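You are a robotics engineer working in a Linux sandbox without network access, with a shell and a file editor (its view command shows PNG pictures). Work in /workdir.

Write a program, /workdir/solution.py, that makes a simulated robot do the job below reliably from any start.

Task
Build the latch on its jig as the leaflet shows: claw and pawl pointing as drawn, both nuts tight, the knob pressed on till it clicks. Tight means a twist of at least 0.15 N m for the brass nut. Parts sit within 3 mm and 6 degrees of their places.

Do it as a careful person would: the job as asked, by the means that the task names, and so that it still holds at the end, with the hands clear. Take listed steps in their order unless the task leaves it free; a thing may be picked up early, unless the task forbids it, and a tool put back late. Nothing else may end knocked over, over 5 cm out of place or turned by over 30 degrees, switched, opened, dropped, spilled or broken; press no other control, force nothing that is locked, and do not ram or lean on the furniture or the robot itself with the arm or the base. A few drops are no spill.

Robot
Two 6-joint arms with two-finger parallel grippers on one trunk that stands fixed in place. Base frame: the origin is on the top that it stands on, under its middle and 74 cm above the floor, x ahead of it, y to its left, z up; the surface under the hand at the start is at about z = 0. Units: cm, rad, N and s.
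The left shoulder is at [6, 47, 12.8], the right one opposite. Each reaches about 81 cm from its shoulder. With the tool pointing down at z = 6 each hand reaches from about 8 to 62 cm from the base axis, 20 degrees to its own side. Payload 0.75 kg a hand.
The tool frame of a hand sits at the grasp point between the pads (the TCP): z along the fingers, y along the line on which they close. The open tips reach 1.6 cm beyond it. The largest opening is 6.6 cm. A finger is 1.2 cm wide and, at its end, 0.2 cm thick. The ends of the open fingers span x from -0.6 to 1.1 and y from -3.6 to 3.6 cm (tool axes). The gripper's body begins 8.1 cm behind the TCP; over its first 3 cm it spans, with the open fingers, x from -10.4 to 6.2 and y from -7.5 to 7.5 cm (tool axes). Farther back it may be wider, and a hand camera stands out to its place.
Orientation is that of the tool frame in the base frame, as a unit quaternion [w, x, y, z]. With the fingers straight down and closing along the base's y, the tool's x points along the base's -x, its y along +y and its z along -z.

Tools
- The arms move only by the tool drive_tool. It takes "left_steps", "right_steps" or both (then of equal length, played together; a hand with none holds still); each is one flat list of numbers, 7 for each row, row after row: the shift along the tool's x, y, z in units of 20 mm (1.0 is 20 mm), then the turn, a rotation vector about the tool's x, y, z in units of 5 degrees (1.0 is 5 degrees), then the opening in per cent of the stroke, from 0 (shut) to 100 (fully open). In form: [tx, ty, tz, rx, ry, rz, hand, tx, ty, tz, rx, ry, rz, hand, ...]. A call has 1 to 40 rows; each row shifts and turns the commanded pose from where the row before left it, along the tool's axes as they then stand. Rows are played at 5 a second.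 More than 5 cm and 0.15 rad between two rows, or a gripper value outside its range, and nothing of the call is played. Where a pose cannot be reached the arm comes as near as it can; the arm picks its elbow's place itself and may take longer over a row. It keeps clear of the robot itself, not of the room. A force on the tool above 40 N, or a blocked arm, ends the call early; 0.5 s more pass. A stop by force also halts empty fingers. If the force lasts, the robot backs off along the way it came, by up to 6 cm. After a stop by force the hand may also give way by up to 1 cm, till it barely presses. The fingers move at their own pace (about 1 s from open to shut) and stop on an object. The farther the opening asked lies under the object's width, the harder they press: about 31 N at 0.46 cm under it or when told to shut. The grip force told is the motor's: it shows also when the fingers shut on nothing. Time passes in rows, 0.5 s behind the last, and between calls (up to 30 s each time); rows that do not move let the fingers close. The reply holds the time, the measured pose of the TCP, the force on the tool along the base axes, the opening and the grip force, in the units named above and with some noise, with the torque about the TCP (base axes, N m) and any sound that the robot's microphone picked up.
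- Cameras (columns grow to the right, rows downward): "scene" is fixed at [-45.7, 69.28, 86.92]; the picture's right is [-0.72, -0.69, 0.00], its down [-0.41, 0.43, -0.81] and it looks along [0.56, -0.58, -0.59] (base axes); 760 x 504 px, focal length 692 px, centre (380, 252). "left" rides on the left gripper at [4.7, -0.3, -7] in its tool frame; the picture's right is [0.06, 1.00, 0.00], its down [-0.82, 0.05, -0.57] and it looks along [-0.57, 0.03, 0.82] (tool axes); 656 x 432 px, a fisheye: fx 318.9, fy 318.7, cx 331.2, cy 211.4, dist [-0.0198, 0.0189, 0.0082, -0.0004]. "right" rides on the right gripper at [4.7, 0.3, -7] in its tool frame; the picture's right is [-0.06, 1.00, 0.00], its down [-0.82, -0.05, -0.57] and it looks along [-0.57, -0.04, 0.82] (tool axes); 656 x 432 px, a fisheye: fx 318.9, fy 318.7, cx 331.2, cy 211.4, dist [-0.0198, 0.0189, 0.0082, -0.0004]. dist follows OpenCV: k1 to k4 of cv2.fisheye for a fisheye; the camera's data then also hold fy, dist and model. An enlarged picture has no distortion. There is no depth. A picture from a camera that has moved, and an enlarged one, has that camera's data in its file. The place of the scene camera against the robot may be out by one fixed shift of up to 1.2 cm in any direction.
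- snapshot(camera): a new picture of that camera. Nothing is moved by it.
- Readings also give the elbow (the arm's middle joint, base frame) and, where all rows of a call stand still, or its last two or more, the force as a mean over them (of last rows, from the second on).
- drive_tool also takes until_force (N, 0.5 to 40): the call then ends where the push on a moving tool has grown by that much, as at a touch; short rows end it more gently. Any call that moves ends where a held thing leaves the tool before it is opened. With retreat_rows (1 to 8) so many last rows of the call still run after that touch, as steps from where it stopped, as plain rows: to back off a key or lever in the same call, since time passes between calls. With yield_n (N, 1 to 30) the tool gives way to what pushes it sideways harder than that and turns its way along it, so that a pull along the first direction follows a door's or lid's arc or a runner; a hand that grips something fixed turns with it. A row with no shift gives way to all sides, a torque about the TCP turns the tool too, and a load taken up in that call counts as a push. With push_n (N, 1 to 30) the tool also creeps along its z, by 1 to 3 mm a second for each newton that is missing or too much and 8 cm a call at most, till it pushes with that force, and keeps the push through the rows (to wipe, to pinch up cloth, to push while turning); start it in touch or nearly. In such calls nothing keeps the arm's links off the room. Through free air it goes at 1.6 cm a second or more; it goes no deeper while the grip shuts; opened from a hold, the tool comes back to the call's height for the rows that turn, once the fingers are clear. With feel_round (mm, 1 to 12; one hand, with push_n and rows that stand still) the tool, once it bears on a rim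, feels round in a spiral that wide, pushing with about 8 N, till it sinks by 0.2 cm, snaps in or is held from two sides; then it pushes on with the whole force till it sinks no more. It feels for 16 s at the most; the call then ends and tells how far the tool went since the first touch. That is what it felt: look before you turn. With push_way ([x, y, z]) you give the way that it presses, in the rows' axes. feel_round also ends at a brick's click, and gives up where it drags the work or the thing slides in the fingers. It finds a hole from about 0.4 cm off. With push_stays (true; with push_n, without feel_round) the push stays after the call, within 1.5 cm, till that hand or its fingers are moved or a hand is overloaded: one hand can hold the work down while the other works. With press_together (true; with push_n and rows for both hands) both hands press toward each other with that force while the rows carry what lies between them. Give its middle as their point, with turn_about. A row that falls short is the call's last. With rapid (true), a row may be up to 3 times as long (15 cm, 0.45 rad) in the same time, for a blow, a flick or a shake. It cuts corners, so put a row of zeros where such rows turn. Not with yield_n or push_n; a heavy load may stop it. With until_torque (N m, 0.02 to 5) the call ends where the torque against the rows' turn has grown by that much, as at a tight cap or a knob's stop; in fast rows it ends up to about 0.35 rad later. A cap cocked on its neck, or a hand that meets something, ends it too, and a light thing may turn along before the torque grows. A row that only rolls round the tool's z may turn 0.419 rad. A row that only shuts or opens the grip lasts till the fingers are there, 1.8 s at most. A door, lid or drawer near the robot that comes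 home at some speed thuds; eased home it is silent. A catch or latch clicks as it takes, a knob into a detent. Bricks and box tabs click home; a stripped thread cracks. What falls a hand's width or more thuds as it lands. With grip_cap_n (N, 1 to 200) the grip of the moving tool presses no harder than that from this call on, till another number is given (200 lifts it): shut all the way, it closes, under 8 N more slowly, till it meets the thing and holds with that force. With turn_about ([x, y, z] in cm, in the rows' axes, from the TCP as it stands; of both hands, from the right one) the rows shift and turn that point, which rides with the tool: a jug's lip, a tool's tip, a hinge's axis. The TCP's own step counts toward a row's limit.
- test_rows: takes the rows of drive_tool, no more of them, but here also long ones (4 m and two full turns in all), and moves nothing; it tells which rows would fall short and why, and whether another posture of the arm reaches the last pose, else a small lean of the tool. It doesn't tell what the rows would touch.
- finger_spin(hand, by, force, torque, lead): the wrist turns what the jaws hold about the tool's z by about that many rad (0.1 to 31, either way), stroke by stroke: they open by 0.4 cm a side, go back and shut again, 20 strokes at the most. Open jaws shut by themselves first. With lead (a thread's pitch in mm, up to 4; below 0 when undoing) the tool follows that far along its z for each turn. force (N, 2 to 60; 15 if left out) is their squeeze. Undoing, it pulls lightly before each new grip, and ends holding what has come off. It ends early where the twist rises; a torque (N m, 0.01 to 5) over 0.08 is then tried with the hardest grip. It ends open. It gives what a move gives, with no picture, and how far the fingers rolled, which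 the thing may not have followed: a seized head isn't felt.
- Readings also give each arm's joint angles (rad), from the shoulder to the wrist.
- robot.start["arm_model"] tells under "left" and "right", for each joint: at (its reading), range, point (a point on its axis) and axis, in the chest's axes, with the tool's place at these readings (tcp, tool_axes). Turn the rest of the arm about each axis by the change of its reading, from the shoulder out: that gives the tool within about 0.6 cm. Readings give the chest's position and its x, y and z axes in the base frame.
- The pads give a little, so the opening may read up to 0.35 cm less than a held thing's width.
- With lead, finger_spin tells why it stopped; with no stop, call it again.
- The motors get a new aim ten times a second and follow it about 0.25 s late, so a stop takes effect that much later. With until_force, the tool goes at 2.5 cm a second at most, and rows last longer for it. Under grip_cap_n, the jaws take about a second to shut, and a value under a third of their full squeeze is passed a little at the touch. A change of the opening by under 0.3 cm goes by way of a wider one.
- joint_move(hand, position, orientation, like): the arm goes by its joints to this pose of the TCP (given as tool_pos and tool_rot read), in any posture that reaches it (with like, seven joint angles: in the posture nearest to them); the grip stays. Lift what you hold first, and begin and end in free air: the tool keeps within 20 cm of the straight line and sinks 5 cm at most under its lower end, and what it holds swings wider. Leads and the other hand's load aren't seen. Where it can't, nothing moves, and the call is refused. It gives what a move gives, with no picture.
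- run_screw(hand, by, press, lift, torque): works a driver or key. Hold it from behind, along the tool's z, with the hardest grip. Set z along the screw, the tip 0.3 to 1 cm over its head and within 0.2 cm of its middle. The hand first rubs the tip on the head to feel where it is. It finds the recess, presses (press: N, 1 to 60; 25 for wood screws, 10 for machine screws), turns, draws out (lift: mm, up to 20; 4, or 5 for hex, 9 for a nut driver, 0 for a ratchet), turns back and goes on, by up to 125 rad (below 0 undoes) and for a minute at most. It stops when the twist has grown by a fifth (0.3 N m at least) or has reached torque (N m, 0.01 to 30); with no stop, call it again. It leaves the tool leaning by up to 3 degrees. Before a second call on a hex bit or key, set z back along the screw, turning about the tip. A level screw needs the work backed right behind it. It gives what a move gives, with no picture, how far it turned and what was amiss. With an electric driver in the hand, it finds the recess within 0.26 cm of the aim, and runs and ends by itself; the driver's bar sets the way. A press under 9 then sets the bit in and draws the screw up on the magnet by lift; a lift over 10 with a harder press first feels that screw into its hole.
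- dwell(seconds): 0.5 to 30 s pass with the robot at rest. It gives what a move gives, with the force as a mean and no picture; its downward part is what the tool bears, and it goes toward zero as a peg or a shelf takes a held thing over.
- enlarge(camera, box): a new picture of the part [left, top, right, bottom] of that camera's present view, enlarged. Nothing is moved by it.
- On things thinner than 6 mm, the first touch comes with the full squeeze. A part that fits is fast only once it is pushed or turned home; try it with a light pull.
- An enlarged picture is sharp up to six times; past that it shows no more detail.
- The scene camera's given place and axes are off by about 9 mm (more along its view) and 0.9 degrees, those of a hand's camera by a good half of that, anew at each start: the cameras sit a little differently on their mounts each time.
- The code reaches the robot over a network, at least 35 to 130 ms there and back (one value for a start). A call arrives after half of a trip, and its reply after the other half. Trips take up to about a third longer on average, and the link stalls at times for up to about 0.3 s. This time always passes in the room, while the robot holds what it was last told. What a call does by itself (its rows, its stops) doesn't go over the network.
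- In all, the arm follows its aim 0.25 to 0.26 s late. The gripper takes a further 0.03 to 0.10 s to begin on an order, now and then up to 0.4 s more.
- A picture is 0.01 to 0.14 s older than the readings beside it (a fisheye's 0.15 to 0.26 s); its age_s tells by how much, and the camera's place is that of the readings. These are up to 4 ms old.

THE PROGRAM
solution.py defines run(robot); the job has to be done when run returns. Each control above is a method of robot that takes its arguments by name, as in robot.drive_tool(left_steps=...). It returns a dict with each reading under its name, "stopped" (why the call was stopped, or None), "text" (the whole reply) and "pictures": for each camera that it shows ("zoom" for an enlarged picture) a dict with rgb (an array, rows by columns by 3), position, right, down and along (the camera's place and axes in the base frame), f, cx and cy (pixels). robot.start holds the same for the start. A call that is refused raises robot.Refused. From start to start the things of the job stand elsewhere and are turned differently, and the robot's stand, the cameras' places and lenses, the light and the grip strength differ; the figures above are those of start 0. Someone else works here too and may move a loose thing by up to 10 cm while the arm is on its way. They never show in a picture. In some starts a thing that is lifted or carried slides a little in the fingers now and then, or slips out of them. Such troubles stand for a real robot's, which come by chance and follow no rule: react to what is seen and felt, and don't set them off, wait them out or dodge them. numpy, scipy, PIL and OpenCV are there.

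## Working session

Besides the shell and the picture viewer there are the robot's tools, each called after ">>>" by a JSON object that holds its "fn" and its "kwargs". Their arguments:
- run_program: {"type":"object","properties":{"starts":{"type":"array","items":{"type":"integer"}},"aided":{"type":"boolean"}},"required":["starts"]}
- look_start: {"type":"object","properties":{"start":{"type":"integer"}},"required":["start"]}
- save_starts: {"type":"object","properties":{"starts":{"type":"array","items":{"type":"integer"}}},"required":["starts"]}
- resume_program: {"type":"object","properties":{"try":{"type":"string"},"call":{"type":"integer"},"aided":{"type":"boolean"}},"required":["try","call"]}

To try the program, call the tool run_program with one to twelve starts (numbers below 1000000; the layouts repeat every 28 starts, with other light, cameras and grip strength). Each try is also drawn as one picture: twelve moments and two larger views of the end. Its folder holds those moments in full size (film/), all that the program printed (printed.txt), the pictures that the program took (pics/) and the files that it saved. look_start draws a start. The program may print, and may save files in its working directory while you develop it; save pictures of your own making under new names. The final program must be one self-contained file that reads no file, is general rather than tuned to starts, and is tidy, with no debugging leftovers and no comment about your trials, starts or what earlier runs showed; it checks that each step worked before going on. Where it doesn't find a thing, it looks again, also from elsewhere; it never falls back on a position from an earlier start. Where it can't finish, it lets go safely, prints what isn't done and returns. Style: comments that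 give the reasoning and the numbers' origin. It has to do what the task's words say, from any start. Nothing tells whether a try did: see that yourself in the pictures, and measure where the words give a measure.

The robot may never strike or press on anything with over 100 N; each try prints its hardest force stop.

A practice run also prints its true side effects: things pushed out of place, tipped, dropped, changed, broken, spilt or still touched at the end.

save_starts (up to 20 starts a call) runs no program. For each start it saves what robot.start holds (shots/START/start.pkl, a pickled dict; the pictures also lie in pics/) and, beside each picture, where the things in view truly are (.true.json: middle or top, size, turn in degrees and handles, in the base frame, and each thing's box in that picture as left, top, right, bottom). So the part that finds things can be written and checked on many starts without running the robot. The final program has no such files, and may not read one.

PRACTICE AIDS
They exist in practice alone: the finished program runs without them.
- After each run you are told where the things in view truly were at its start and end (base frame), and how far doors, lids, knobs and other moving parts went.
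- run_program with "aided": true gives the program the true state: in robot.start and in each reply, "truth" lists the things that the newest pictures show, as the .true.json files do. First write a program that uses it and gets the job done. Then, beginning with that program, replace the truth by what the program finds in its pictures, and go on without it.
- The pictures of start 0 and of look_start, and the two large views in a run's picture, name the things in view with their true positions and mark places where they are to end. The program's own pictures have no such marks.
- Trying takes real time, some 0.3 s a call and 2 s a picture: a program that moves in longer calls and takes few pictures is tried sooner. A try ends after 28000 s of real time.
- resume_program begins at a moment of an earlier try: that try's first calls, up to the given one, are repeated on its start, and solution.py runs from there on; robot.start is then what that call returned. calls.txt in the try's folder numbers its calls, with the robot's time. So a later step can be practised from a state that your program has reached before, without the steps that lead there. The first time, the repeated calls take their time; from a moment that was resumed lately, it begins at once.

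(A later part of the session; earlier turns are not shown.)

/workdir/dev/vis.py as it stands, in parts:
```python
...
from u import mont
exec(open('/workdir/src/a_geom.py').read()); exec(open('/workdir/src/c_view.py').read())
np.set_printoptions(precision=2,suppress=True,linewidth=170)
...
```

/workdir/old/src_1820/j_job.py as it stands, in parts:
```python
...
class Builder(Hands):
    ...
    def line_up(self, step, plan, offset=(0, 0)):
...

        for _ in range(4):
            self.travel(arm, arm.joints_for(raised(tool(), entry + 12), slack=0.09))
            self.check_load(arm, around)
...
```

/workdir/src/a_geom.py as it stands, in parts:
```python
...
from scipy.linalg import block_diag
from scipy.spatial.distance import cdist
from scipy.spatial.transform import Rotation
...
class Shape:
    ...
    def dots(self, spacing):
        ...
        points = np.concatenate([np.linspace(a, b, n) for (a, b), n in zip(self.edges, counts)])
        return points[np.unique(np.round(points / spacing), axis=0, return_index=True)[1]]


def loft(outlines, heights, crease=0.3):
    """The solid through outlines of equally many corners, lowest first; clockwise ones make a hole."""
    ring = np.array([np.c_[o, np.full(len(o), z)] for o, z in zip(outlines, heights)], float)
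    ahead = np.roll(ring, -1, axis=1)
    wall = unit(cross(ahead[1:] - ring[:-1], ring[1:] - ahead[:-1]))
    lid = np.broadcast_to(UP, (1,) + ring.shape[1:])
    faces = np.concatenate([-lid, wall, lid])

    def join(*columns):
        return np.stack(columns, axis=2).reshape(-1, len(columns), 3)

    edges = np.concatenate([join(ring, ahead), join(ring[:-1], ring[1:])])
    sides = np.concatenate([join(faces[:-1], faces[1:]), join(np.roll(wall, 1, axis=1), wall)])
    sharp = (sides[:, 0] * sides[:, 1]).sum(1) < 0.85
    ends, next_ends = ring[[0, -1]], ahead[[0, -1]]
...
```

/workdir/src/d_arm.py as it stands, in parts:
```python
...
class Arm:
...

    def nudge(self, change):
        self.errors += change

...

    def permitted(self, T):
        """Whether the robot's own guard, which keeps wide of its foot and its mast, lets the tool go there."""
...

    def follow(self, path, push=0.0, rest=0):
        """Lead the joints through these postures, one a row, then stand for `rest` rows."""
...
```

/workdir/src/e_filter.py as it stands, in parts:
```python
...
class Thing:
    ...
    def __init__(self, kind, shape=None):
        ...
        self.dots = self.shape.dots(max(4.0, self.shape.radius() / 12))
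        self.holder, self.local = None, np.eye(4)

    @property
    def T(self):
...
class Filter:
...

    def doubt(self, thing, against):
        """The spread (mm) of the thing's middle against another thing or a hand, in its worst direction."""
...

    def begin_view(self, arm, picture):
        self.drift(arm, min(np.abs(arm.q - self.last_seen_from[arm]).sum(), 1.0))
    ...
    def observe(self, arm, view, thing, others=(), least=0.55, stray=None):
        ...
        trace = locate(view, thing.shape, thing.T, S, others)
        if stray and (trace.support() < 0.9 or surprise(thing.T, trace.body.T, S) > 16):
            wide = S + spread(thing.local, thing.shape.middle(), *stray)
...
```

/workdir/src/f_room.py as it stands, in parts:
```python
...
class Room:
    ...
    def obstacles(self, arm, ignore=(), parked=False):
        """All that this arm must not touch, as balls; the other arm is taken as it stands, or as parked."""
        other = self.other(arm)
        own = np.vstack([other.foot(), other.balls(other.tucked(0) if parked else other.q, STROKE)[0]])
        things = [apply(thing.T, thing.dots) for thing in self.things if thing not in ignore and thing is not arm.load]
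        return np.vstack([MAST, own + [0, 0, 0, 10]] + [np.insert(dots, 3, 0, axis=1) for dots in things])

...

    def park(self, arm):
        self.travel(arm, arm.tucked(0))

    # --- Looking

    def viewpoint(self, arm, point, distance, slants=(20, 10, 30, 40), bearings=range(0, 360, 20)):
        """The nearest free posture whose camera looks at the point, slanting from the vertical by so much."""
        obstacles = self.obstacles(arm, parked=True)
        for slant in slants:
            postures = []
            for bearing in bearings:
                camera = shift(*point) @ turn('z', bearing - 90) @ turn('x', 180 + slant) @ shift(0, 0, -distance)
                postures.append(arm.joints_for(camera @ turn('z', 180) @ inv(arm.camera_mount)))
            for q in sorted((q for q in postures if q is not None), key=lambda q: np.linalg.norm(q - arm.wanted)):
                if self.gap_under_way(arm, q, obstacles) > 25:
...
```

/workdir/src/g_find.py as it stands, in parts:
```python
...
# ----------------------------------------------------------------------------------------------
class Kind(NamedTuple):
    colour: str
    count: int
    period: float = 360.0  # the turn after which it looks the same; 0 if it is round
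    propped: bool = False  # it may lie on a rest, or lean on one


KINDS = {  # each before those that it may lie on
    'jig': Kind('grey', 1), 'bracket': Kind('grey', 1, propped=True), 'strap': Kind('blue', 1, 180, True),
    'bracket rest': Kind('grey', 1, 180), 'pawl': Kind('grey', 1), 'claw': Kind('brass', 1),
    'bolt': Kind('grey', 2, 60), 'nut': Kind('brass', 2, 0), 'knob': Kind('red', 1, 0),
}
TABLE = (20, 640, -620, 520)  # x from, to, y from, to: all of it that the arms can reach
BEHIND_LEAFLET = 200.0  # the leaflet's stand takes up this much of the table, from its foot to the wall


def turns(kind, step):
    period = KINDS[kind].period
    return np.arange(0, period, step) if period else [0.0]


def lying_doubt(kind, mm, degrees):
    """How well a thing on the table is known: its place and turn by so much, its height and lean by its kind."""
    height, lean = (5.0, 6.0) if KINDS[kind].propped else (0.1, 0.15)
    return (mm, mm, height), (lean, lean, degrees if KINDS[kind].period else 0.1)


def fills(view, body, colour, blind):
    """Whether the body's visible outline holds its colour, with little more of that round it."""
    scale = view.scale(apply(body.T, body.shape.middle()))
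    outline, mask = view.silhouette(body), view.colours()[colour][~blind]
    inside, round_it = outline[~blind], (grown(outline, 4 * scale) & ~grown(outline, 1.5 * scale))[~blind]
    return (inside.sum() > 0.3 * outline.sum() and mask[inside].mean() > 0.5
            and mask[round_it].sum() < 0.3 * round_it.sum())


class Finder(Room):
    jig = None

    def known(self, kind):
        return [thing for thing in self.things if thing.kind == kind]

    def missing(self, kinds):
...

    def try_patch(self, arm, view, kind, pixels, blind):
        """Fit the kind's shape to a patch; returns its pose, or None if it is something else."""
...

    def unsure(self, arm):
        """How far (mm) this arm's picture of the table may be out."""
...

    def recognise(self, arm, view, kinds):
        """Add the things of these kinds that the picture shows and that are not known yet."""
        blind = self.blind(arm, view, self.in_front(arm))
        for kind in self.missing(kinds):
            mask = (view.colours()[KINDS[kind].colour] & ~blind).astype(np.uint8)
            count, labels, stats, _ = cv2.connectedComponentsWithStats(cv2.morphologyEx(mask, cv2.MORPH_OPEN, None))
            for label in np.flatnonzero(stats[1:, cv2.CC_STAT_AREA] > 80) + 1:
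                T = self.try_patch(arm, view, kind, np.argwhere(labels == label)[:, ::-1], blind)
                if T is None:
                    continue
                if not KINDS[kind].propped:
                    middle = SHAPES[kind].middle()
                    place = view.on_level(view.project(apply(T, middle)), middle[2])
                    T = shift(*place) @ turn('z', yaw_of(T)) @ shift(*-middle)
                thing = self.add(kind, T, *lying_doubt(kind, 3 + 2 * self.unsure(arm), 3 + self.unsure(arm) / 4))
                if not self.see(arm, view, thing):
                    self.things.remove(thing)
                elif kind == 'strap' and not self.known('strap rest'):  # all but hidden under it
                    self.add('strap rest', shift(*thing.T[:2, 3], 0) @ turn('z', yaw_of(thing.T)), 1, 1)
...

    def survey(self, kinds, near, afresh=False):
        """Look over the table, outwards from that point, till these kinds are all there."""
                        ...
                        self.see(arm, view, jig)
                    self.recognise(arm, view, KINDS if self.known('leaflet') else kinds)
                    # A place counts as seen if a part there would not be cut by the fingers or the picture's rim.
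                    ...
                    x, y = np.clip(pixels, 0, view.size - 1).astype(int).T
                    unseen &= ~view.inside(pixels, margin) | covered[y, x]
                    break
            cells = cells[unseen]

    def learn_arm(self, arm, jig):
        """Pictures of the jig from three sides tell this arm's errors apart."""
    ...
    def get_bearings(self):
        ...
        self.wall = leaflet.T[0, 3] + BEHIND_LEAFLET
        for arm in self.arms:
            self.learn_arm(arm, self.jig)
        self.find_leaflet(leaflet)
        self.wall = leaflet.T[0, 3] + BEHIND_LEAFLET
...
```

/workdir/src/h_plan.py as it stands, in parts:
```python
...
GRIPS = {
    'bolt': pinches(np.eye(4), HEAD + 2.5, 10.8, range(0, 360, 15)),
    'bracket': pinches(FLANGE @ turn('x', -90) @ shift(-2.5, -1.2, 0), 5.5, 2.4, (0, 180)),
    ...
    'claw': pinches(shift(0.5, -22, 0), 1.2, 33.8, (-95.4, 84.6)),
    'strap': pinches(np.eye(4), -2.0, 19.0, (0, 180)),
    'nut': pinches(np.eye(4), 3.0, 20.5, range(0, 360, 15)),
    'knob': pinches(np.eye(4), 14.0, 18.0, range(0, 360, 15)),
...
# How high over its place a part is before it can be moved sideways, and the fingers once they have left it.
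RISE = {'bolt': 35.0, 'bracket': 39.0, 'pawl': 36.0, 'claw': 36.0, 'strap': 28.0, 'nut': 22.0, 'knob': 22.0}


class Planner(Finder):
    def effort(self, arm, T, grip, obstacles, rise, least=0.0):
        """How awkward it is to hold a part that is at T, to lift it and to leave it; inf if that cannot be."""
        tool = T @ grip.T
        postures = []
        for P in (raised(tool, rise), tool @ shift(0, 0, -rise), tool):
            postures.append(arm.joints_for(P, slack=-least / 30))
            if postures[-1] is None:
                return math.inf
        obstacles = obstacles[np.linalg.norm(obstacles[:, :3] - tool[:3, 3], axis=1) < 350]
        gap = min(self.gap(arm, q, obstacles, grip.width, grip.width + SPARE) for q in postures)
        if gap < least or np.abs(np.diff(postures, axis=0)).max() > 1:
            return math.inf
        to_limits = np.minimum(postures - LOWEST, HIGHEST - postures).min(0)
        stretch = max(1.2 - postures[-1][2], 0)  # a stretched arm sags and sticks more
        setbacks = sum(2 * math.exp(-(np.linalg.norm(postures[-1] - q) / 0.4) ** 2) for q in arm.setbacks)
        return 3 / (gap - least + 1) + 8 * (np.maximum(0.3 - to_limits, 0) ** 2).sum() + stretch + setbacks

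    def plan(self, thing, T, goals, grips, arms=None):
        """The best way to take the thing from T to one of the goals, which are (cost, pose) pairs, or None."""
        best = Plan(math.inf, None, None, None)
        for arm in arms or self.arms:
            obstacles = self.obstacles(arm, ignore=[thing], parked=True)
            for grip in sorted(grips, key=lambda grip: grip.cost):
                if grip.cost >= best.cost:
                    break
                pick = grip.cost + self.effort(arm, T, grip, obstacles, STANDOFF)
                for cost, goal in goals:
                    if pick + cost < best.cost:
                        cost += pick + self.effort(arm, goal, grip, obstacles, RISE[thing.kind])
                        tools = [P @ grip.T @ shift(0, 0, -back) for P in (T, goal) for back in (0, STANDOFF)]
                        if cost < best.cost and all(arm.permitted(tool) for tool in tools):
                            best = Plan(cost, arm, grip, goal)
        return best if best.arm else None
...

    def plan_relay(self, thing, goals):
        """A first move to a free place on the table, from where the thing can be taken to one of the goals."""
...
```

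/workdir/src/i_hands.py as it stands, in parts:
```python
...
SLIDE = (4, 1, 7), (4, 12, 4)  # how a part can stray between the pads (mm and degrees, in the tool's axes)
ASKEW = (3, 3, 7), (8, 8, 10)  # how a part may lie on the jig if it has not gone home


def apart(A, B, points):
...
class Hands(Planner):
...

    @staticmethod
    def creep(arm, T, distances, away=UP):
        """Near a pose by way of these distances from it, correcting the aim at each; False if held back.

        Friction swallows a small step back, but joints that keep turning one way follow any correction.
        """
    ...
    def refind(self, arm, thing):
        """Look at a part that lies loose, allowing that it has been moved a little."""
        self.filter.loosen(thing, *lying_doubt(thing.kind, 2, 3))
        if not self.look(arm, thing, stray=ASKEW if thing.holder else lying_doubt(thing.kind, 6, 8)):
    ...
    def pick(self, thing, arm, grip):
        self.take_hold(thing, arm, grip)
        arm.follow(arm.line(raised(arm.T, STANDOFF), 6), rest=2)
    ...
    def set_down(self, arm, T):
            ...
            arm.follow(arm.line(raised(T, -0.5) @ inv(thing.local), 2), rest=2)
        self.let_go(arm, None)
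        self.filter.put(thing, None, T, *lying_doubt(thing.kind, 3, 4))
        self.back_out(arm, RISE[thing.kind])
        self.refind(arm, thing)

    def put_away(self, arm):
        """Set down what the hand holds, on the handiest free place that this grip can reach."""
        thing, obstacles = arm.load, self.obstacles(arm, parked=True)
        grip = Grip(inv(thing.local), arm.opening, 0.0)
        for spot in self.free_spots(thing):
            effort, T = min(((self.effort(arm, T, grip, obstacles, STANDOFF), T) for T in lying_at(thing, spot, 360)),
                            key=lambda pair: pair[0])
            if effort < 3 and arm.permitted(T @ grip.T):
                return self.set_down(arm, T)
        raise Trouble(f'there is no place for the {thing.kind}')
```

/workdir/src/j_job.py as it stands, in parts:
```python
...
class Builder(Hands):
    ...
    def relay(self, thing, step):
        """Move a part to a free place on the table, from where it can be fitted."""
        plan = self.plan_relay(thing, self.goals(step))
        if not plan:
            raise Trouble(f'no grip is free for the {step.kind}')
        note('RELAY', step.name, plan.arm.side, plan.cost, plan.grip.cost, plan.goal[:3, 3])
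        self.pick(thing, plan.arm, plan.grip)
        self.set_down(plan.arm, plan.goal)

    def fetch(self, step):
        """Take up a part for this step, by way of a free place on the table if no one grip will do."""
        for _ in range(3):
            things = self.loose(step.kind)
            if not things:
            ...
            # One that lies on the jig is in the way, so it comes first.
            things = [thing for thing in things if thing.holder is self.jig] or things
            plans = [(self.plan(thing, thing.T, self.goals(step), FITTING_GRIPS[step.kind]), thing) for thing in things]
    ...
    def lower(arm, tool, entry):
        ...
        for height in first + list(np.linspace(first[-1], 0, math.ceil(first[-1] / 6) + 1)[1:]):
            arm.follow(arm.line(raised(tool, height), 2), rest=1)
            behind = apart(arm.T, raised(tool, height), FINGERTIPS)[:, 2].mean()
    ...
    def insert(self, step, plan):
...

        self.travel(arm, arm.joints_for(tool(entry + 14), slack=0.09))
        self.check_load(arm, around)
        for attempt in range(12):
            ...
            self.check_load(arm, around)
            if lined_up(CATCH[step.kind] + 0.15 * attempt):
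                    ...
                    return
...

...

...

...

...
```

```bash
cd /workdir; python3 - <<'E'
import re
def sub(path, old, new, count=1):
    s=open(path).read()
    assert s.count(old)>=1, (path, old)
    assert count==0 or s.count(old)==count, (path, old, s.count(old))
    open(path,'w').write(s.replace(old,new))

# --- geometry
sub('src/a_geom.py','from scipy.spatial.distance','from scipy.spatial import ConvexHull\nfrom scipy.spatial.distance')
sub('src/a_geom.py','''        return points[np.unique(np.round(points / spacing), axis=0, return_index=True)[1]]
''','''        return points[np.unique(np.round(points / spacing), axis=0, return_index=True)[1]]

    def grounded(self, T):
        """That pose, raised or lowered till the shape touches the table."""
        return raised(T, -apply(T, self.corners())[:, 2].min())

    def resting(self, T):
        """The pose in which the shape comes to rest on the table if it is let go at T."""
        volumes = np.linalg.det(self.triangles)
        centre = volumes @ self.triangles.sum(1) / (4 * volumes.sum())
        planes, down = ConvexHull(self.corners() - centre).equations, -T[2, :3]
        for _ in range(8):  # it tips onto the face of its hull that its weight points through
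            down = planes[(planes[:, :3] @ down / -planes[:, 3]).argmax(), :3]
        pivot = min(apply(T, self.corners()), key=lambda corner: corner[2])
        tipping = Rotation.align_vectors([-UP], [T[:3, :3] @ down])[0].as_matrix()
        return self.grounded(pose(pivot, tipping) @ shift(*-pivot) @ T)
''')

# --- filter
sub('src/e_filter.py','if stray and (','if stray is not None and (')
sub('src/e_filter.py','''        self.holder, self.local = None, np.eye(4)
''','''        self.holder, self.local = None, np.eye(4)
        self.propped = False  # it may lie on something else, or lean on it
''')
sub('src/e_filter.py','''    def nudge(self, change):
        self.local''','''    def toppled(self):
        return tilt_of(self.T) > 45

    def nudge(self, change):
        self.local''')
s=open('src/e_filter.py').read()
a=s.index('    def doubt(self'); b=s.index('    def begin_view')
open('src/e_filter.py','w').write(s[:a]+s[b:])

# --- arm: the guard's verdict moves to the room
s=open('src/d_arm.py').read()
a=s.index('    def permitted(self'); b=s.index('    def follow(self')
s=s[:a]+'''    def allowed(self, q):
        """Whether the robot's own guard, which keeps wide of all its body, lets the arm take this posture."""
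        key = tuple(np.round(q / 0.01))
        if key not in self.verdicts:
            step = twist(inv(self.frames(self.aim)[6]) @ self.frames(self.aim_for(q))[6])
            row = np.r_[step[:3] / 20, np.degrees(step[3:]) / 5, self.grip].tolist()
            self.verdicts[key] = self.robot.test_rows(**{self.side + '_steps': row})['text']
        return 'no clear posture' not in self.verdicts[key]

'''+s[b:]
open('src/d_arm.py','w').write(s)
sub('src/f_room.py','''        other = self.other(arm)
        if np.abs(other.wanted - other.tucked(0)).max() > 0.1 and np.abs(goal - arm.tucked(0)).max() > 0.1:
            self.park(other)
''','''        if np.abs(goal - arm.tucked(0)).max() > 0.1:
            self.park(self.other(arm))
''')
sub('src/f_room.py','''    def park(self, arm):
        self.travel(arm, arm.tucked(0))
''','''    def park(self, arm):
        if np.abs(arm.wanted - arm.tucked(0)).max() > 0.1:
            self.travel(arm, arm.tucked(0))

    def permitted(self, arm, T):
        """Near its foot and the mast, ask the robot whether the tool may go to T, with 8 mm to spare."""
        for centre, radius in ((arm.shoulder, 280), (np.zeros(3), 200)):
            towards = (centre - T[:3, 3]) * (1, 1, 0)
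            if np.linalg.norm(towards) < radius:
                self.park(self.other(arm))  # or else the robot would count that in
                q = arm.joints_for(shift(*8 * unit(towards)) @ T, slack=0.09)
                return q is not None and arm.allowed(q)
        return True
''')

# --- finding
s=open('src/g_find.py').read()
a=s.index('class Kind('); b=s.index('def fills(')
s=s[:a]+'''class Kind(NamedTuple):
    colour: str
    count: int
    period: float = 360.0  # the turn after which it looks the same; 0 if it is round
    topples: float = 0.0   # a fall may leave it turned over by this much
    propped: bool = False  # it may lie on its rest from the start, or lean on it


KINDS = {  # each before those that it may lie on
    'jig': Kind('grey', 1), 'bracket': Kind('grey', 1, propped=True), 'strap': Kind('blue', 1, 180, propped=True),
    'bracket rest': Kind('grey', 1, 180), 'pawl': Kind('grey', 1, 360, 180), 'claw': Kind('brass', 1, 360, 180),
    'bolt': Kind('grey', 2, 60, 90), 'nut': Kind('brass', 2, 0, 90), 'knob': Kind('red', 1, 0, 90),
}
TABLE = (20, 640, -620, 520)  # x from, to, y from, to: all of it that the arms can reach
BEHIND_LEAFLET = 200.0  # the leaflet's stand takes up this much of the table, from its foot to the wall


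def lying_doubt(thing, mm, degrees):
    """How well a loose thing is known: its place and turn by so much, its height and lean by how it lies."""
    height, lean = (5.0, 6.0) if thing.propped else (0.4, 1.5) if thing.toppled() else (0.1, 0.15)
    return (mm, mm, height), (lean, lean, degrees if KINDS[thing.kind].period or thing.toppled() else 0.1)


def stands_out(kind, thing):
    """Whether a part of this kind would show as a patch of its own if it lay on the thing."""
    if 'rest' in thing.kind:
        return kind == 'bracket' or KINDS[kind].colour != 'grey'
    return thing.kind in KINDS and KINDS[thing.kind].colour != KINDS[kind].colour


def patches(mask):
    """The pixels of each patch in a mask that is more than a speck."""
    _, labels, stats, _ = cv2.connectedComponentsWithStats(cv2.morphologyEx(mask.astype(np.uint8), cv2.MORPH_OPEN, None))
    return [np.argwhere(labels == label)[:, ::-1] for label in np.flatnonzero(stats[1:, cv2.CC_STAT_AREA] > 80) + 1]


'''+s[b:]
s=s.replace('''class Finder(Room):
    jig = None
''','''class Finder(Room):
    def __init__(self, robot):
        super().__init__(robot)
        self.jig = None
        self.upset = set()  # the kinds of which a part has gone astray, and so may lie anyhow
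''')
a=s.index('    def try_patch('); b=s.index('    def unsure(')
s=s[:a]+'''    def try_patch(self, arm, view, thing, pixels, blind):
        """Fit the thing, at its height and as it leans, to a patch; returns its trace if that is convincing."""
        shape, others, middle = thing.shape, self.in_front(arm), thing.middle()
        centre = view.on_level(pixels.mean(0), middle[2])
        period = 360 if thing.toppled() else KINDS[thing.kind].period
        guesses = [shift(*centre) @ turn('z', angle) @ shift(*-middle) @ thing.T
                   for angle in np.arange(0, period or 1, np.clip(400 / shape.radius(), 5, 15))]
        if not 0.3 < len(pixels) / max(view.silhouette(Body(shape, guesses[0])).sum(), 1) < 3.5:
            return None
        doubt = spread(guesses[0], shape.middle(), (10, 10, 0.01), 1)
        traces = []
        for _, T in likeliest(view, shape, guesses, doubt, 0.7 * shape.radius() * view.scale(centre), others)[:4]:
            # The camera's own place may be out, so even what lies flat gets some freedom.
            mm, degrees = np.hypot(lying_doubt(thing, 3, 4), [[self.unsure(arm)], [self.unsure(arm) / 5]])
            traces.append(fit(view, Body(shape, T), T, spread(T, shape.middle(), mm, degrees), others, 9))
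        best = max(traces, key=Trace.support)
        # The less of it there is to see, the better that has to fit.
        convincing = best.shown > 0.45 and best.support() > 0.55 + 0.45 * (1 - best.shown)
        return best if convincing and fills(view, best.body, KINDS[thing.kind].colour, blind) else None

    def identify(self, arm, view, kind, pixels, blind, under):
        """Try a patch for each way that a thing of this kind may lie, on the table or on what is under it."""
        thing, fits = Thing(kind), []
        thing.propped = KINDS[kind].propped or bool(under)
        lies = [np.eye(4)]
        if kind in self.upset and KINDS[kind].topples:
            lies.append(thing.shape.resting(turn('x', KINDS[kind].topples)))
        top = max((apply(other.T, other.dots)[:, 2].max() for other in under), default=0)
        for lie, level in itertools.product(lies, np.arange(REST_HEIGHT / 2 * KINDS[kind].propped, top + 7, 12)):
            thing.local = raised(lie, level)
            trace = self.try_patch(arm, view, thing, pixels, blind)
            if trace:
                note('patch', kind, tilt_of(lie), level, trace.support(), trace.shown)
                fits.append((trace.support(), trace.body.T))
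        if not fits:
            return None
        thing.local = max(fits, key=lambda pair: pair[0])[1]
        if not thing.propped:  # lay it flat, and move it along the camera's ray to the table
            pixel = view.project(thing.middle())
            thing.local = thing.shape.resting(thing.local)
            thing.local = shift(*view.on_level(pixel, thing.middle()[2]) - thing.middle()) @ thing.local
        self.filter.put(thing, None, thing.local, *lying_doubt(thing, 3 + 2 * self.unsure(arm), 3 + self.unsure(arm) / 4))
        if under:
            self.filter.loosen(thing, top / 4, 0)
        return thing if self.see(arm, view, thing) else None

'''+s[b:]
a=s.index('    def recognise('); b=s.index('    def survey(')
s=s[:a]+'''    def recognise(self, arm, view, kinds):
        """Add the things of these kinds that the picture shows and that are not known yet; returns them."""
        found = []
        for kind in self.missing(kinds):
            bearers = {thing: grown(view.silhouette(thing), 8) for thing in self.things
                       if kind in self.upset and stands_out(kind, thing)}
            blind = self.blind(arm, view, [body for body in self.in_front(arm) if body not in bearers])
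            for pixels in patches(view.colours()[KINDS[kind].colour] & ~blind):
                under = [thing for thing, mask in bearers.items() if mask[pixels[:, 1], pixels[:, 0]].any()]
                thing = self.missing([kind]) and self.identify(arm, view, kind, pixels, blind, under)
                if thing:
                    found.append(thing)
                    self.things.append(thing)
                    if kind == 'strap' and not self.known('strap rest'):  # all but hidden under it
                        self.add('strap rest', shift(*thing.T[:2, 3], 0) @ turn('z', yaw_of(thing.T)), 1, 1)
        return found

'''+s[b:]
s=s.replace("self.recognise(arm, view, KINDS if","found = self.recognise(arm, view, KINDS if")
s=s.replace('''                    unseen &= ~view.inside(pixels, margin) | covered[y, x]
''','''                    unseen &= ~view.inside(pixels, margin) | covered[y, x]
                    for thing in found:  # with so many ways to lie, a second and closer look has to agree
                        if thing.kind in self.upset and not self.look_again(thing, lying_doubt(thing, 4, 8)):
                            self.things.remove(thing)
''')
open('src/g_find.py','w').write(s)

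# --- planning
s=open('src/h_plan.py').read()
s=s.replace("HEAD + 2.5, 10.8","HEAD + 3.5, 10.8")
s=s.replace('''    'strap': pinches(np.eye(4), -2.0, 19.0, (0, 180)),
''','''    'strap': pinches(np.eye(4), -2.0, 19.0, (0, 180))  # or less deep, where the table is right under it
    + [grip._replace(cost=grip.cost + 2) for grip in pinches(np.eye(4), 0.5, 19.0, (0, 180))],
''')
s=s.replace('''RISE = {'bolt': 35.0, 'bracket': 39.0, 'pawl': 36.0, 'claw': 36.0, 'strap': 28.0, 'nut': 22.0, 'knob': 22.0}
''','''RISE = {'bolt': 35.0, 'bracket': 39.0, 'pawl': 36.0, 'claw': 36.0, 'strap': 28.0, 'nut': 22.0, 'knob': 22.0}
# Where a toppled part can be pinched: a point of it, the angle (any, if it is round) and the width.
CROSSWISE = {
    'bolt': [((0, 0, 16), None, 10.8), ((0, 0, 4), None, 21.9)],
    'nut': [((0, 0, 8), None, 20.5)], 'knob': [((0, 0, 19.5), None, 18.2)],
    'pawl': [((15, 1, 4.2), 0, 18.0), ((-9, 15, 4.2), -54, 20.5)],
    'claw': [((0.5, -22, 4.2), 84.6, 33.8), ((2, -3.6, 4.2), 0, 23.7)],
}
STEEP = (40, -50)  # the hand can lean this far, either way, with its fingertips at the table
# A toppled part may be let go leaning so far, well short of its balance: it then falls the right way up.
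LEANS = {'bolt': (11, 20), 'nut': (0, 10, 20), 'knob': (4, 12), 'pawl': (60, 65, 70), 'claw': (65, 70, 75)}


def twins(kind, step=15):
    """The turns about its own axis that leave a part as it was."""
    return np.arange(0, 360, KINDS[kind].period or step)


def lying_at(thing, T, spot, angles=range(0, 360, 45)):
    """Poses of the thing, leaning as at T and turned by these angles, on the table at that spot."""
    centred = shift(*-apply(T, thing.shape.middle()) * (1, 1, 0)) @ thing.shape.grounded(T)
    return [shift(*spot) @ turn('z', angle) @ centred for angle in angles]


def crosswise_grips(thing, pinch, pitches):
    """Grips from above for a toppled part, as deep as what it lies on allows."""
    point, angle, width = pinch
    if angle is None:
        angle = math.degrees(math.atan2(thing.T[2, 1], thing.T[2, 0]))
    frame = shift(*point) @ turn('z', angle)
    x, y, z, height = (thing.shape.grounded(thing.T) @ frame)[2]
    low = max(-5.5, 1.2 + abs(y) * (width + SPARE) / 2 - height)
    grips = pinches(frame @ turn('y', math.degrees(math.atan2(x, z))), low, width, (0, 180), pitches)
    return [grip for grip in grips  # those for which no wider piece of the part is in the way
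            if finger_gap(np.insert(apply(inv(grip.T), thing.dots), 3, 0, axis=1), width + 3, width + SPARE) > 0]
''')
s=s.replace('''        tool = T @ grip.T
        postures = []
''','''        tool, postures = T @ grip.T, []
        tips = [(x, y * (grip.width + SPARE) / 2, TIP) for x in (-1.2, 8.8) for y in (-1, 1)]
        if apply(tool, tips)[:, 2].min() < least - 1:
            return math.inf
''')
s=s.replace("all(arm.permitted(tool) for tool in tools)","all(self.permitted(arm, tool) for tool in tools)")
a=s.index('    def plan_relay(')
s=s[:a]+'''    def plan_to_table(self, thing, stops, grips):
        """The best move to one of the three handiest places that will do; stops(place) gives its goals."""
        plans = (self.plan(thing, thing.T, stops(spot), grips) for spot in self.free_spots(thing)[:90:3])
        return min(itertools.islice(filter(None, plans), 3), key=lambda plan: plan.cost, default=None)

    def plan_relay(self, thing, goals):
        """A first move to a free place on the table, from where the thing can be taken to one of the goals."""
        def stops(spot):
            poses = lying_at(thing, np.eye(4), spot, np.arange(0, KINDS[thing.kind].period or 1, 45))
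            onward = [(self.plan(thing, T, goals, FITTING_GRIPS[thing.kind]), T) for T in poses]
            return [(plan.cost, T @ turn('z', angle)) for plan, T in onward if plan for angle in twins(thing.kind, 60)]

        return self.plan_to_table(thing, stops, GRIPS[thing.kind])

    def plan_righting(self, thing):
        """A move that turns a toppled part up: the hand takes it leaning one way and leaves it leaning the other.

        If it does not lie suitably for that, a move that lays it so.
        """
        steep = [crosswise_grips(thing, pinch, STEEP) for pinch in CROSSWISE[thing.kind]]
        for grips in filter(None, steep):
            leaning = [(lean, untwist(np.r_[0, 0, 0, way * math.radians(lean) * grips[0].T[:3, 1]]))
                       for lean in LEANS[thing.kind] for way in (1, -1)]
            plan = self.plan_to_table(thing, lambda spot: [
                (lean / 10, goal) for lean, T in leaning for goal in lying_at(thing, T, spot, range(0, 360, 30))], grips)
            if plan:
                return plan

        def stops(spot):
            poses = lying_at(thing, thing.shape.resting(thing.T), spot)
            onward = [(self.plan(thing, T, [(0.0, T)], steep[0]), T) for T in poses]
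            return [(plan.cost, T) for plan, T in onward if plan]

        grips = [grip for pinch in CROSSWISE[thing.kind] for grip in crosswise_grips(thing, pinch, range(-40, 41, 10))]
        return self.plan_to_table(thing, stops, grips)
'''
open('src/h_plan.py','w').write(s)

# --- hands
s=open('src/i_hands.py').read()
s=s.replace("lying_doubt(thing.kind,","lying_doubt(thing,")
a=s.index('        self.let_go(arm, None)\n')
s=s[:a]+'''        self.let_go(arm, None)
        thing.local, thing.propped = thing.shape.resting(T), KINDS[thing.kind].propped
        tumble = np.linalg.norm(apart(thing.local, T, thing.shape.middle()))
        self.filter.put(thing, None, thing.local, *lying_doubt(thing, 3 + tumble / 4, 4 + tumble / 3))
        self.back_out(arm, RISE[thing.kind])
        stray = lying_doubt(thing, 6, 8)
        if not ((tumble < 5 and self.look(arm, thing, stray=stray)) or self.look_again(thing, stray)):
            raise Missing(thing)

    def put_away(self, arm):
        """Set down what the hand holds, flat if this grip allows it, on the handiest free place within reach."""
        thing, obstacles = arm.load, self.obstacles(arm, parked=True)
        grip = Grip(inv(thing.local), arm.opening, 0.0)
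        for lie, spot in itertools.product((thing.shape.resting(thing.T), thing.T), self.free_spots(thing)):
            efforts = [(self.effort(arm, raised(T, 3), grip, obstacles, STANDOFF), T) for T in lying_at(thing, lie, spot)]
            effort, T = min(efforts, key=lambda pair: pair[0])
            if effort < 3 and self.permitted(arm, T @ grip.T):
                return self.set_down(arm, T)
        raise Trouble(f'there is no place for the {thing.kind}')
'''
s=s.replace('''ASKEW = (3, 3, 7), (8, 8, 10)  # how a part may lie on the jig if it has not gone home
''','''ASKEW = (3, 3, 7), (8, 8, 10)  # how a part may lie on the jig if it has not gone home
SWUNG = (2, 2, 0.2), (0.2, 0.2, 10)  # how a lever may have moved on its bolt
''')
open('src/i_hands.py','w').write(s)

# --- job
p='src/j_job.py'
sub(p,'''        plan = self.plan_relay(thing, self.goals(step))
''','''        plan = self.plan_righting(thing) if thing.toppled() else self.plan_relay(thing, self.goals(step))
''')
sub(p,"note('RELAY', step.name, plan.arm.side, plan.cost, plan.grip.cost, plan.goal[:3, 3])","note('RELAY', step.name, plan.arm.side, plan.cost, plan.grip.cost, plan.goal[:3, 3], tilt_of(thing.T), tilt_of(plan.goal))")
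sub(p,'''        for _ in range(3):
            things = self.loose''','''        for _ in range(4):
            things = self.loose''')
sub(p,"things = [thing for thing in things if thing.holder is self.jig] or things","things = [thing for thing in things if np.linalg.norm(thing.middle() - self.jig.middle()) < 70] or things")
sub(p,'''                self.pick(thing, plan.arm, plan.grip)
                return plan''','''                self.last_seen = thing.middle()
                self.pick(thing, plan.arm, plan.grip)
                return plan''')
s=open(p).read()
a=s.index('    @staticmethod\n    def lower('); b=s.index('            arm.follow(arm.line(raised(tool, height), 2), rest=1)')
s=s[:a]+'''    @staticmethod
    def lower(arm, tool, heights, entry):
        """Go down to the tool's pose by way of these heights; stop and ease off if the part is held back."""
        for height in heights:
'''+s[b:]
s=s.replace('''        self.travel(arm, arm.joints_for(tool(entry + 14), slack=0.09))
''','''        def goes_in():
            # Short steps lead past the entry. A part that has missed it swings up in the fingers with
            # hardly any force, so on a long way down there is a look in between.
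            first = [height for height in entry - np.array([0, 2, 4.5, 7.5]) if height > 1]
            then = list(np.linspace(first[-1], 0, math.ceil(first[-1] / 6) + 1)[1:])
            for heights in [first, then] if first[-1] > 8 else [first + then]:
                self.lower(arm, tool(), heights, entry)
                self.check_load(arm, [self.jig], touched=True)
                note('heights', self.heights(thing, step))
                if self.heights(thing, step).max() > step.entry - 3.5:
                    return False
            return True

        self.travel(arm, arm.joints_for(tool(entry + 14), slack=0.09))
''')
a=s.index('            if lined_up(CATCH'); b=s.index('            arm.follow(arm.line(tool(entry + 12), 5))')
s=s[:a]+'''            if lined_up(CATCH[step.kind] + 0.15 * attempt) and goes_in():
                return
'''+s[b:]

a=s.index('    def free_roll('); b=s.index('    # --- The knob')
s=s[:a]+'''    def over_nut(self, step, arm):
        """The tool on the bolt's axis, turned as it is. Its tips are 7.5 mm over the strap, clear of the hook."""
        axis = self.jig.T @ self.place_of(step) @ shift(0, 0, 7.5 + TIP)
        return axis @ turn('z', yaw_of(inv(axis) @ arm.pose_at(arm.wanted) @ DOWN)) @ DOWN

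    def free_roll(self, step, arm, nut):
        """From which angle of the last joint to which the open hand can turn clockwise round the nut."""
        obstacles, ends = self.obstacles(arm, ignore=[nut, self.fitted['strap']] + self.known('bolt')), []
        *posture, spin = arm.line(self.over_nut(step, arm), 50)[-1]
        for limit in arm.sign[5] * np.array([-2.75, 2.55]):  # short of its range, to leave room for tightening
            angles = np.linspace(spin, limit, 20)
            free = [self.gap(arm, np.r_[posture, angle], obstacles, 19, 29) > 0 for angle in angles[1:]]
            ends.append(angles[(free + [False]).index(False)])
        return ends

    def grip_anew(self, step, arm, angle, aside):
        """Let go of the nut, turn the wrist back to that angle and take the nut again, so far along the pads."""
        arm.set_opening(30)
        for _ in range(3):
            arm.follow(arm.line(raised(self.over_nut(step, arm) @ shift(-aside, 0, 0), 11), 6))
            arm.roll(angle)
            tool = self.over_nut(step, arm) @ shift(-aside, 0, 0)
            self.creep(arm, tool, (6, 2.5, 0))
            if np.abs(apart(arm.T, tool, FINGERTIPS)).max() < 2.7:
                break
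        arm.set_opening(0)
        if not 16 < arm.opening < 23:
            arm.set_opening(30)
            raise Trouble(f'the fingers did not close well on the {step.name}')

    @staticmethod
    def tighten(arm):
        """Turn on in small steps till it is ample or the pads slip; returns the most twist (N m) that the nut bore.

        How much the pads can twist rises and falls as the knurl passes under them, once in 45 degrees.
        """
        most = 0.0
        with contextlib.suppress(Trouble):  # the pads may roll off the nut, or the wrist give up
            for _ in range(18):
                arm.roll(arm.wanted[5] + 0.05 * arm.sign[5], step=0.026, rest=2)
                twisting = -arm.torque @ arm.T[:3, 2] - 0.08  # the wrist's own friction is in the reading
                most = max(most, twisting)
                note('tighten', arm.torque, arm.force, arm.q[5], arm.opening)
                if most > 2 * TIGHT or (most > 1.3 * TIGHT and twisting < most):
                    break
        return most

    def screw_on(self, step, arm):
        """Run the nut down stroke by stroke. The wrist alone turns, so the hand stays over the bolt."""
        nut, arm.load = arm.load, None
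        self.filter.hand_over(nut, self.jig)
        self.filter.loosen(nut, (0.3, 0.3, THREAD / 2), 0.5)
        back, ahead = self.free_roll(step, arm, nut)
        note('ROLL', back, ahead, arm.wanted[5])
        if abs(ahead - back) < 1:
            raise Trouble(f'the hand has no room to turn the {step.name}')
        for _ in range(math.ceil(55 / abs(ahead - back)) + 2):  # 55 rad are half as much again as the thread has
            self.grip_anew(step, arm, back, 1)
            try:
                arm.roll(ahead, until_torque=TIGHT)
                note('stroke', arm.torque, arm.force, arm.opening)
            except Stopped:
                # For the hard turn the nut has to sit in the middle of the pads, not at the tool's axis.
                self.grip_anew(step, arm, np.clip(arm.q[5], *sorted((back, ahead - 0.6 * arm.sign[5]))), 3)
                if self.tighten(arm) > 1.3 * TIGHT:
                    return arm.set_opening(30)
        raise Trouble(f'the {step.name} does not get tight')

'''+s[b:]
a=s.index('    def press_on('); b=s.index('    # --- Step by step')
s=s[:a]+'''    def press_on(self, arm):
        """Press harder by stages till the knob clicks. That takes some 10 N; the arm stops itself at 40."""
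        for push in range(2, 40, 3):
            if any(each.clicked for each in self.arms) or arm.force[2] > 30:
                break
            arm.follow([arm.wanted], push=push, rest=2)
            note('push', push, arm.force, arm.clicked)
        arm.follow([arm.wanted], rest=1)
        if not any(each.clicked for each in self.arms):
            raise Trouble('the knob does not click')

'''+s[b:]
s=s.replace('''            plan.arm.clicked = False
            self.take_hold''','''            self.take_hold''')
s=s.replace('''            plan.arm.clicked = False
            self.insert''','''            for arm in self.arms:
                arm.clicked = False
            self.insert''')
s=s.replace('''        self.fitted[step.name] = thing

''','''        self.fitted[step.name] = thing

    def look_in_place(self, lost):
        """A part that was lost over its place may have dropped into it."""
        step = next((step for step in STEPS if step.kind == lost.kind and step.name not in self.fitted), None)
        self.filter.hand_over(lost, self.jig)
        if step and np.linalg.norm(apart(lost.local, step.seat, np.mean(HOLES[step.kind], axis=0))[:2]) < 15:
            self.settle(step, lost)
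            self.filter.loosen(lost, (0, 0, step.entry / 3), 0)
            if self.look_again(lost, ASKEW):
                self.things.append(lost)

''',1)
s=s.replace("            self.look_again(lever, ASKEW)","            self.look_again(lever, SWUNG)")
s=s.replace("self.look_again(self.fitted[step.name], ASKEW)","self.look_again(self.fitted[step.name], SWUNG)")
a=s.index('    def recover(')
s=s[:a]+'''    def free_hands(self):
        """Get the hands empty and clear of the work."""
        for arm in self.arms:
            if arm.load and arm.load in self.fastened():
                self.let_go(arm, self.jig)
            elif not arm.load and arm.grip == 0:
                arm.set_opening(arm.opening + SPARE)
            self.back_off(arm)
            if arm.load:
                self.put_away(arm)

    def fastened(self):
        """The parts that must not be lifted."""
        return [*self.fitted.values()] + [self.on_its_pin(step) for step in STEPS if step.kind in ('nut', 'knob')]

    def recover(self, trouble):
        """Free the hands and find all parts again, so that a step can begin anew."""
        note('RECOVER', repr(trouble))
        lost = trouble.thing if isinstance(trouble, Missing) else None
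        for arm in self.arms:
            if not lost:
                arm.setbacks.append(arm.q)
            elif arm.load is lost:
                arm.load = None
                self.filter.hand_over(lost, None)
        if lost in self.things and lost not in self.fitted.values():
            self.last_seen = lost.middle()
            self.upset.add(lost.kind)
            self.free_hands()
            self.things.remove(lost)
            self.look_in_place(lost)
        self.free_hands()
        if self.jig:
            self.find_parts(self.last_seen)

    def persist(self, action, *arguments):
        trouble = None
        for _ in range(10):
            try:
                if trouble:
                    self.recover(trouble)
                return action(*arguments)
            except (Trouble, ValueError) as new:  # the latter is what a fit raises that breaks down
                trouble = new
        raise trouble

    def build(self):
        self.persist(self.get_bearings)
        checkpoint(self, 'bearings')
        with contextlib.suppress(Trouble):  # what cannot be moved now may yet be reached later
            self.persist(self.clear_the_way)
        for step in STEPS:
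            self.persist(self.fit, step)
            if step.kind == 'bracket':  # if it lay on its rest, that shows only now
                self.persist(self.survey, ['bracket rest'], self.last_seen)
            if step.kind in ('pawl', 'claw'):
                self.persist(self.straighten, step)
            checkpoint(self, step.name)
        self.persist(self.check)

    def withdraw(self):
        for arm in self.arms:
            with contextlib.suppress(Trouble):
                arm.load = None
                arm.set_opening(max(arm.opening + SPARE * (arm.grip == 0), 20))
                self.park(arm)


def run(robot):
    builder = Builder(robot)
    try:
        builder.build()
    except Exception as trouble:  # whatever it was, the hands must end up empty and clear
        note('FAILED', trouble)
        left = [step.name for step in STEPS if step.name not in builder.fitted]
        print(f'Not done: {trouble}. Not fitted: {", ".join(left) or "nothing"}.')
        with contextlib.suppress(Trouble):
            builder.free_hands()
    builder.withdraw()
'''
open(p,'w').write(s)
E
./mk.sh dev/log.py dev/full.py; cat > dev/q4.py <<'E'
import sys,time; sys.path.insert(0,'/workdir')
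import solution as S, numpy as np, json, pickle,glob
from solution import *
class R:
    Refused=Exception
    start=pickle.load(open('/workdir/shots/0/start.pkl','rb'))
    def test_rows(self,**k): return {'text':'','stopped':None}
for k in CROSSWISE:
    t=Thing(k); t.local=t.shape.resting(turn('x',KINDS[k].topples)); print(k,'tilt %.1f'%tilt_of(t.local), t.middle(), 'upright', tilt_of(t.shape.resting(turn('x',3))))
    for p in CROSSWISE[k]:
        g=crosswise_grips(t,p,range(-50,41,10)); print('   ',len(g),len(crosswise_grips(t,p,STEEP)), [(l,round(tilt_of(t.shape.resting(untwist(np.r_[0,0,0,np.radians(l)*g[0].T[:3,1]]))))) for l in (-85,-80,-75,-70,-50,-40,-30,-25,-20,20,25,30,40,50,70,75,80,85)])
for k in ('bracket','strap'): print(k,tilt_of(SHAPES[k].resting(turn('x',8))),SHAPES[k].resting(np.eye(4))[2,3], tilt_of(SHAPES[k].resting(turn('x',180))))
b=restore('/workdir/runs/024_start3/cp_bearings.pkl',Counting(R())); b.upset=set()
b.park=lambda a:None
for t in b.things: t.propped=False
rng=np.random.default_rng(int(sys.argv[1]))
for k in CROSSWISE:
    t=b.known(k)[0]; keep=t.local
    for i in range(6):
        t.local=lying_at(t,t.shape.resting(turn('x',KINDS[k].topples)),keep[:3,3]*(1,1,0)+np.r_[rng.normal(0,20,2),0],[rng.uniform(0,360)])[0]
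        out=[];t0=time.time()
        for j in range(3):
            p=b.plan_righting(t)
            if not p: out.append(None);break
            out.append('%s cost %.1f lean %.0f w %.0f pick %.0f put %.0f'%(p.arm.side[0],p.cost,tilt_of(p.goal),p.grip.width,tilt_of(t.T@p.grip.T@DOWN),tilt_of(p.goal@p.grip.T@DOWN)))
            t.local=t.shape.resting(p.goal)
            if not t.toppled(): break
        print(k,keep[:2,3].round(),out,'%.1fs'%(time.time()-t0))
    t.local=keep
E
python3 dev/q4.py 0
```

```text
2268 solution.py
bolt tilt 101.0 [ -0.   -19.98   7.22] upright 0.0
    8 2 [(-85, 101), (-80, 101), (-75, 101), (-70, 101), (-50, 101), (-40, 101), (-30, 0), (-25, 0), (-20, 0), (20, 0), (25, 0), (30, 0), (40, 101), (50, 101), (70, 101), (75, 101), (80, 101), (85, 101)]
    20 4 [(-85, 101), (-80, 101), (-75, 101), (-70, 101), (-50, 101), (-40, 101), (-30, 0), (-25, 0), (-20, 0), (20, 0), (25, 0), (30, 0), (40, 101), (50, 101), (70, 101), (75, 101), (80, 101), (85, 101)]
nut tilt 90.0 [-1.   -7.95 10.2 ] upright 0.0
    20 4 [(-85, 90), (-80, 90), (-75, 90), (-70, 90), (-50, 50), (-40, 0), (-30, 0), (-25, 0), (-20, 0), (20, 0), (25, 0), (30, 0), (40, 0), (50, 50), (70, 90), (75, 90), (80, 90), (85, 90)]
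knob tilt 86.1 [ -0.88 -12.38   8.75] upright 0.0
    20 4 [(-85, 86), (-80, 86), (-75, 86), (-70, 86), (-50, 86), (-40, 86), (-30, 86), (-25, 0), (-20, 0), (20, 0), (25, 0), (30, 86), (40, 86), (50, 86), (70, 86), (75, 86), (80, 86), (85, 86)]
pawl tilt 163.3 [  9.59 -11.36   4.55] upright 0.0
    17 2 [(-85, 90), (-80, 90), (-75, 0), (-70, 0), (-50, 0), (-40, 0), (-30, 0), (-25, 0), (-20, 0), (20, 0), (25, 0), (30, 0), (40, 0), (50, 0), (70, 0), (75, 0), (80, 0), (85, 90)]
    20 4 [(-85, 90), (-80, 0), (-75, 0), (-70, 0), (-50, 0), (-40, 0), (-30, 0), (-25, 0), (-20, 0), (20, 0), (25, 0), (30, 0), (40, 0), (50, 0), (70, 0), (75, 0), (80, 90), (85, 90)]
claw tilt 180.0 [-1.5 17.4  4.2] upright 0.0
    19 3 [(-85, 90), (-80, 0), (-75, 0), (-70, 0), (-50, 0), (-40, 0), (-30, 0), (-25, 0), (-20, 0), (20, 0), (25, 0), (30, 0), (40, 0), (50, 0), (70, 0), (75, 0), (80, 0), (85, 90)]
    3 0 [(-85, 90), (-80, 90), (-75, 0), (-70, 0), (-50, 0), (-40, 0), (-30, 0), (-25, 0), (-20, 0), (20, 0), (25, 0), (30, 0), (40, 0), (50, 0), (70, 0), (75, 0), (80, 90), (85, 90)]
bracket 0.0 0.0 166.36596483088647
strap 0.0 0.0 180.0
bolt [ 421. -227.] ['r cost 2.5 lean 101 w 22 pick 0 put 0', 'r cost 3.2 lean 11 w 11 pick 40 put 50'] 1.3s
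bolt [ 421. -227.] ['r cost 3.8 lean 11 w 11 pick 40 put 50'] 0.1s
bolt [ 421. -227.] ['r cost 4.3 lean 11 w 11 pick 40 put 50'] 0.1s
bolt [ 421. -227.] ['r cost 3.9 lean 11 w 11 pick 40 put 50'] 0.1s
bolt [ 421. -227.] ['r cost 4.6 lean 11 w 11 pick 40 put 50'] 0.1s
bolt [ 421. -227.] ['r cost 2.5 lean 101 w 22 pick 0 put 0', 'r cost 3.2 lean 11 w 11 pick 40 put 50'] 1.9s
nut [318.  97.] ['r cost 2.3 lean 0 w 20 pick 40 put 50'] 0.3s
nut [318.  97.] ['l cost 2.3 lean 90 w 20 pick 0 put 0', 'l cost 2.3 lean 90 w 20 pick 0 put 0', 'l cost 2.3 lean 90 w 20 pick 0 put 0'] 4.8s
nut [318.  97.] ['r cost 6.9 lean 0 w 20 pick 50 put 40'] 0.3s
nut [318.  97.] ['l cost 2.4 lean 90 w 20 pick 0 put 0', 'l cost 2.3 lean 90 w 20 pick 0 put 0', 'l cost 2.3 lean 90 w 20 pick 0 put 0'] 4.9s
nut [318.  97.] ['r cost 3.0 lean 0 w 20 pick 40 put 50'] 0.2s
nut [318.  97.] ['l cost 2.2 lean 0 w 20 pick 40 put 50'] 0.2s
knob [ 269. -268.] ['r cost 3.0 lean 4 w 18 pick 40 put 42'] 0.2s
knob [ 269. -268.] ['r cost 2.4 lean 86 w 18 pick 0 put 0', 'r cost 2.5 lean 4 w 18 pick 40 put 42'] 0.9s
knob [ 269. -268.] ['r cost 2.4 lean 86 w 18 pick 0 put 0', 'l cost 2.5 lean 4 w 18 pick 40 put 42'] 0.8s
knob [ 269. -268.] ['r cost 2.7 lean 4 w 18 pick 40 put 42'] 0.2s
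knob [ 269. -268.] ['r cost 2.8 lean 4 w 18 pick 40 put 42'] 0.2s
knob [ 269. -268.] ['r cost 2.5 lean 4 w 18 pick 40 put 42'] 0.2s
pawl [ 291. -355.] ['r cost 10.3 lean 70 w 18 pick 43 put 73'] 0.2s
pawl [ 291. -355.] ['r cost 9.7 lean 70 w 18 pick 43 put 73'] 0.2s
pawl [ 291. -355.] ['r cost 10.3 lean 70 w 18 pick 43 put 73'] 0.2s
pawl [ 291. -355.] ['r cost 9.7 lean 70 w 18 pick 43 put 73'] 0.3s
pawl [ 291. -355.] ['r cost 2.5 lean 163 w 20 pick 7 put 7', 'r cost 9.7 lean 70 w 18 pick 43 put 73'] 1.9s
pawl [ 291. -355.] ['r cost 9.7 lean 70 w 18 pick 43 put 73'] 0.3s
claw [ 183. -373.] ['r cost 2.5 lean 180 w 34 pick 0 put 0', 'r cost 10.9 lean 75 w 34 pick 40 put 65'] 1.1s
claw [ 183. -373.] ['r cost 10.4 lean 75 w 34 pick 40 put 65'] 0.4s
claw [ 183. -373.] ['r cost 10.0 lean 75 w 34 pick 40 put 65'] 0.2s
claw [ 183. -373.] ['r cost 2.6 lean 180 w 34 pick 0 put 0', 'r cost 10.9 lean 75 w 34 pick 40 put 65'] 1.1s
claw [ 183. -373.] ['r cost 9.8 lean 75 w 34 pick 40 put 65'] 0.2s
claw [ 183. -373.] ['r cost 9.8 lean 75 w 34 pick 40 put 65'] 0.2s
```

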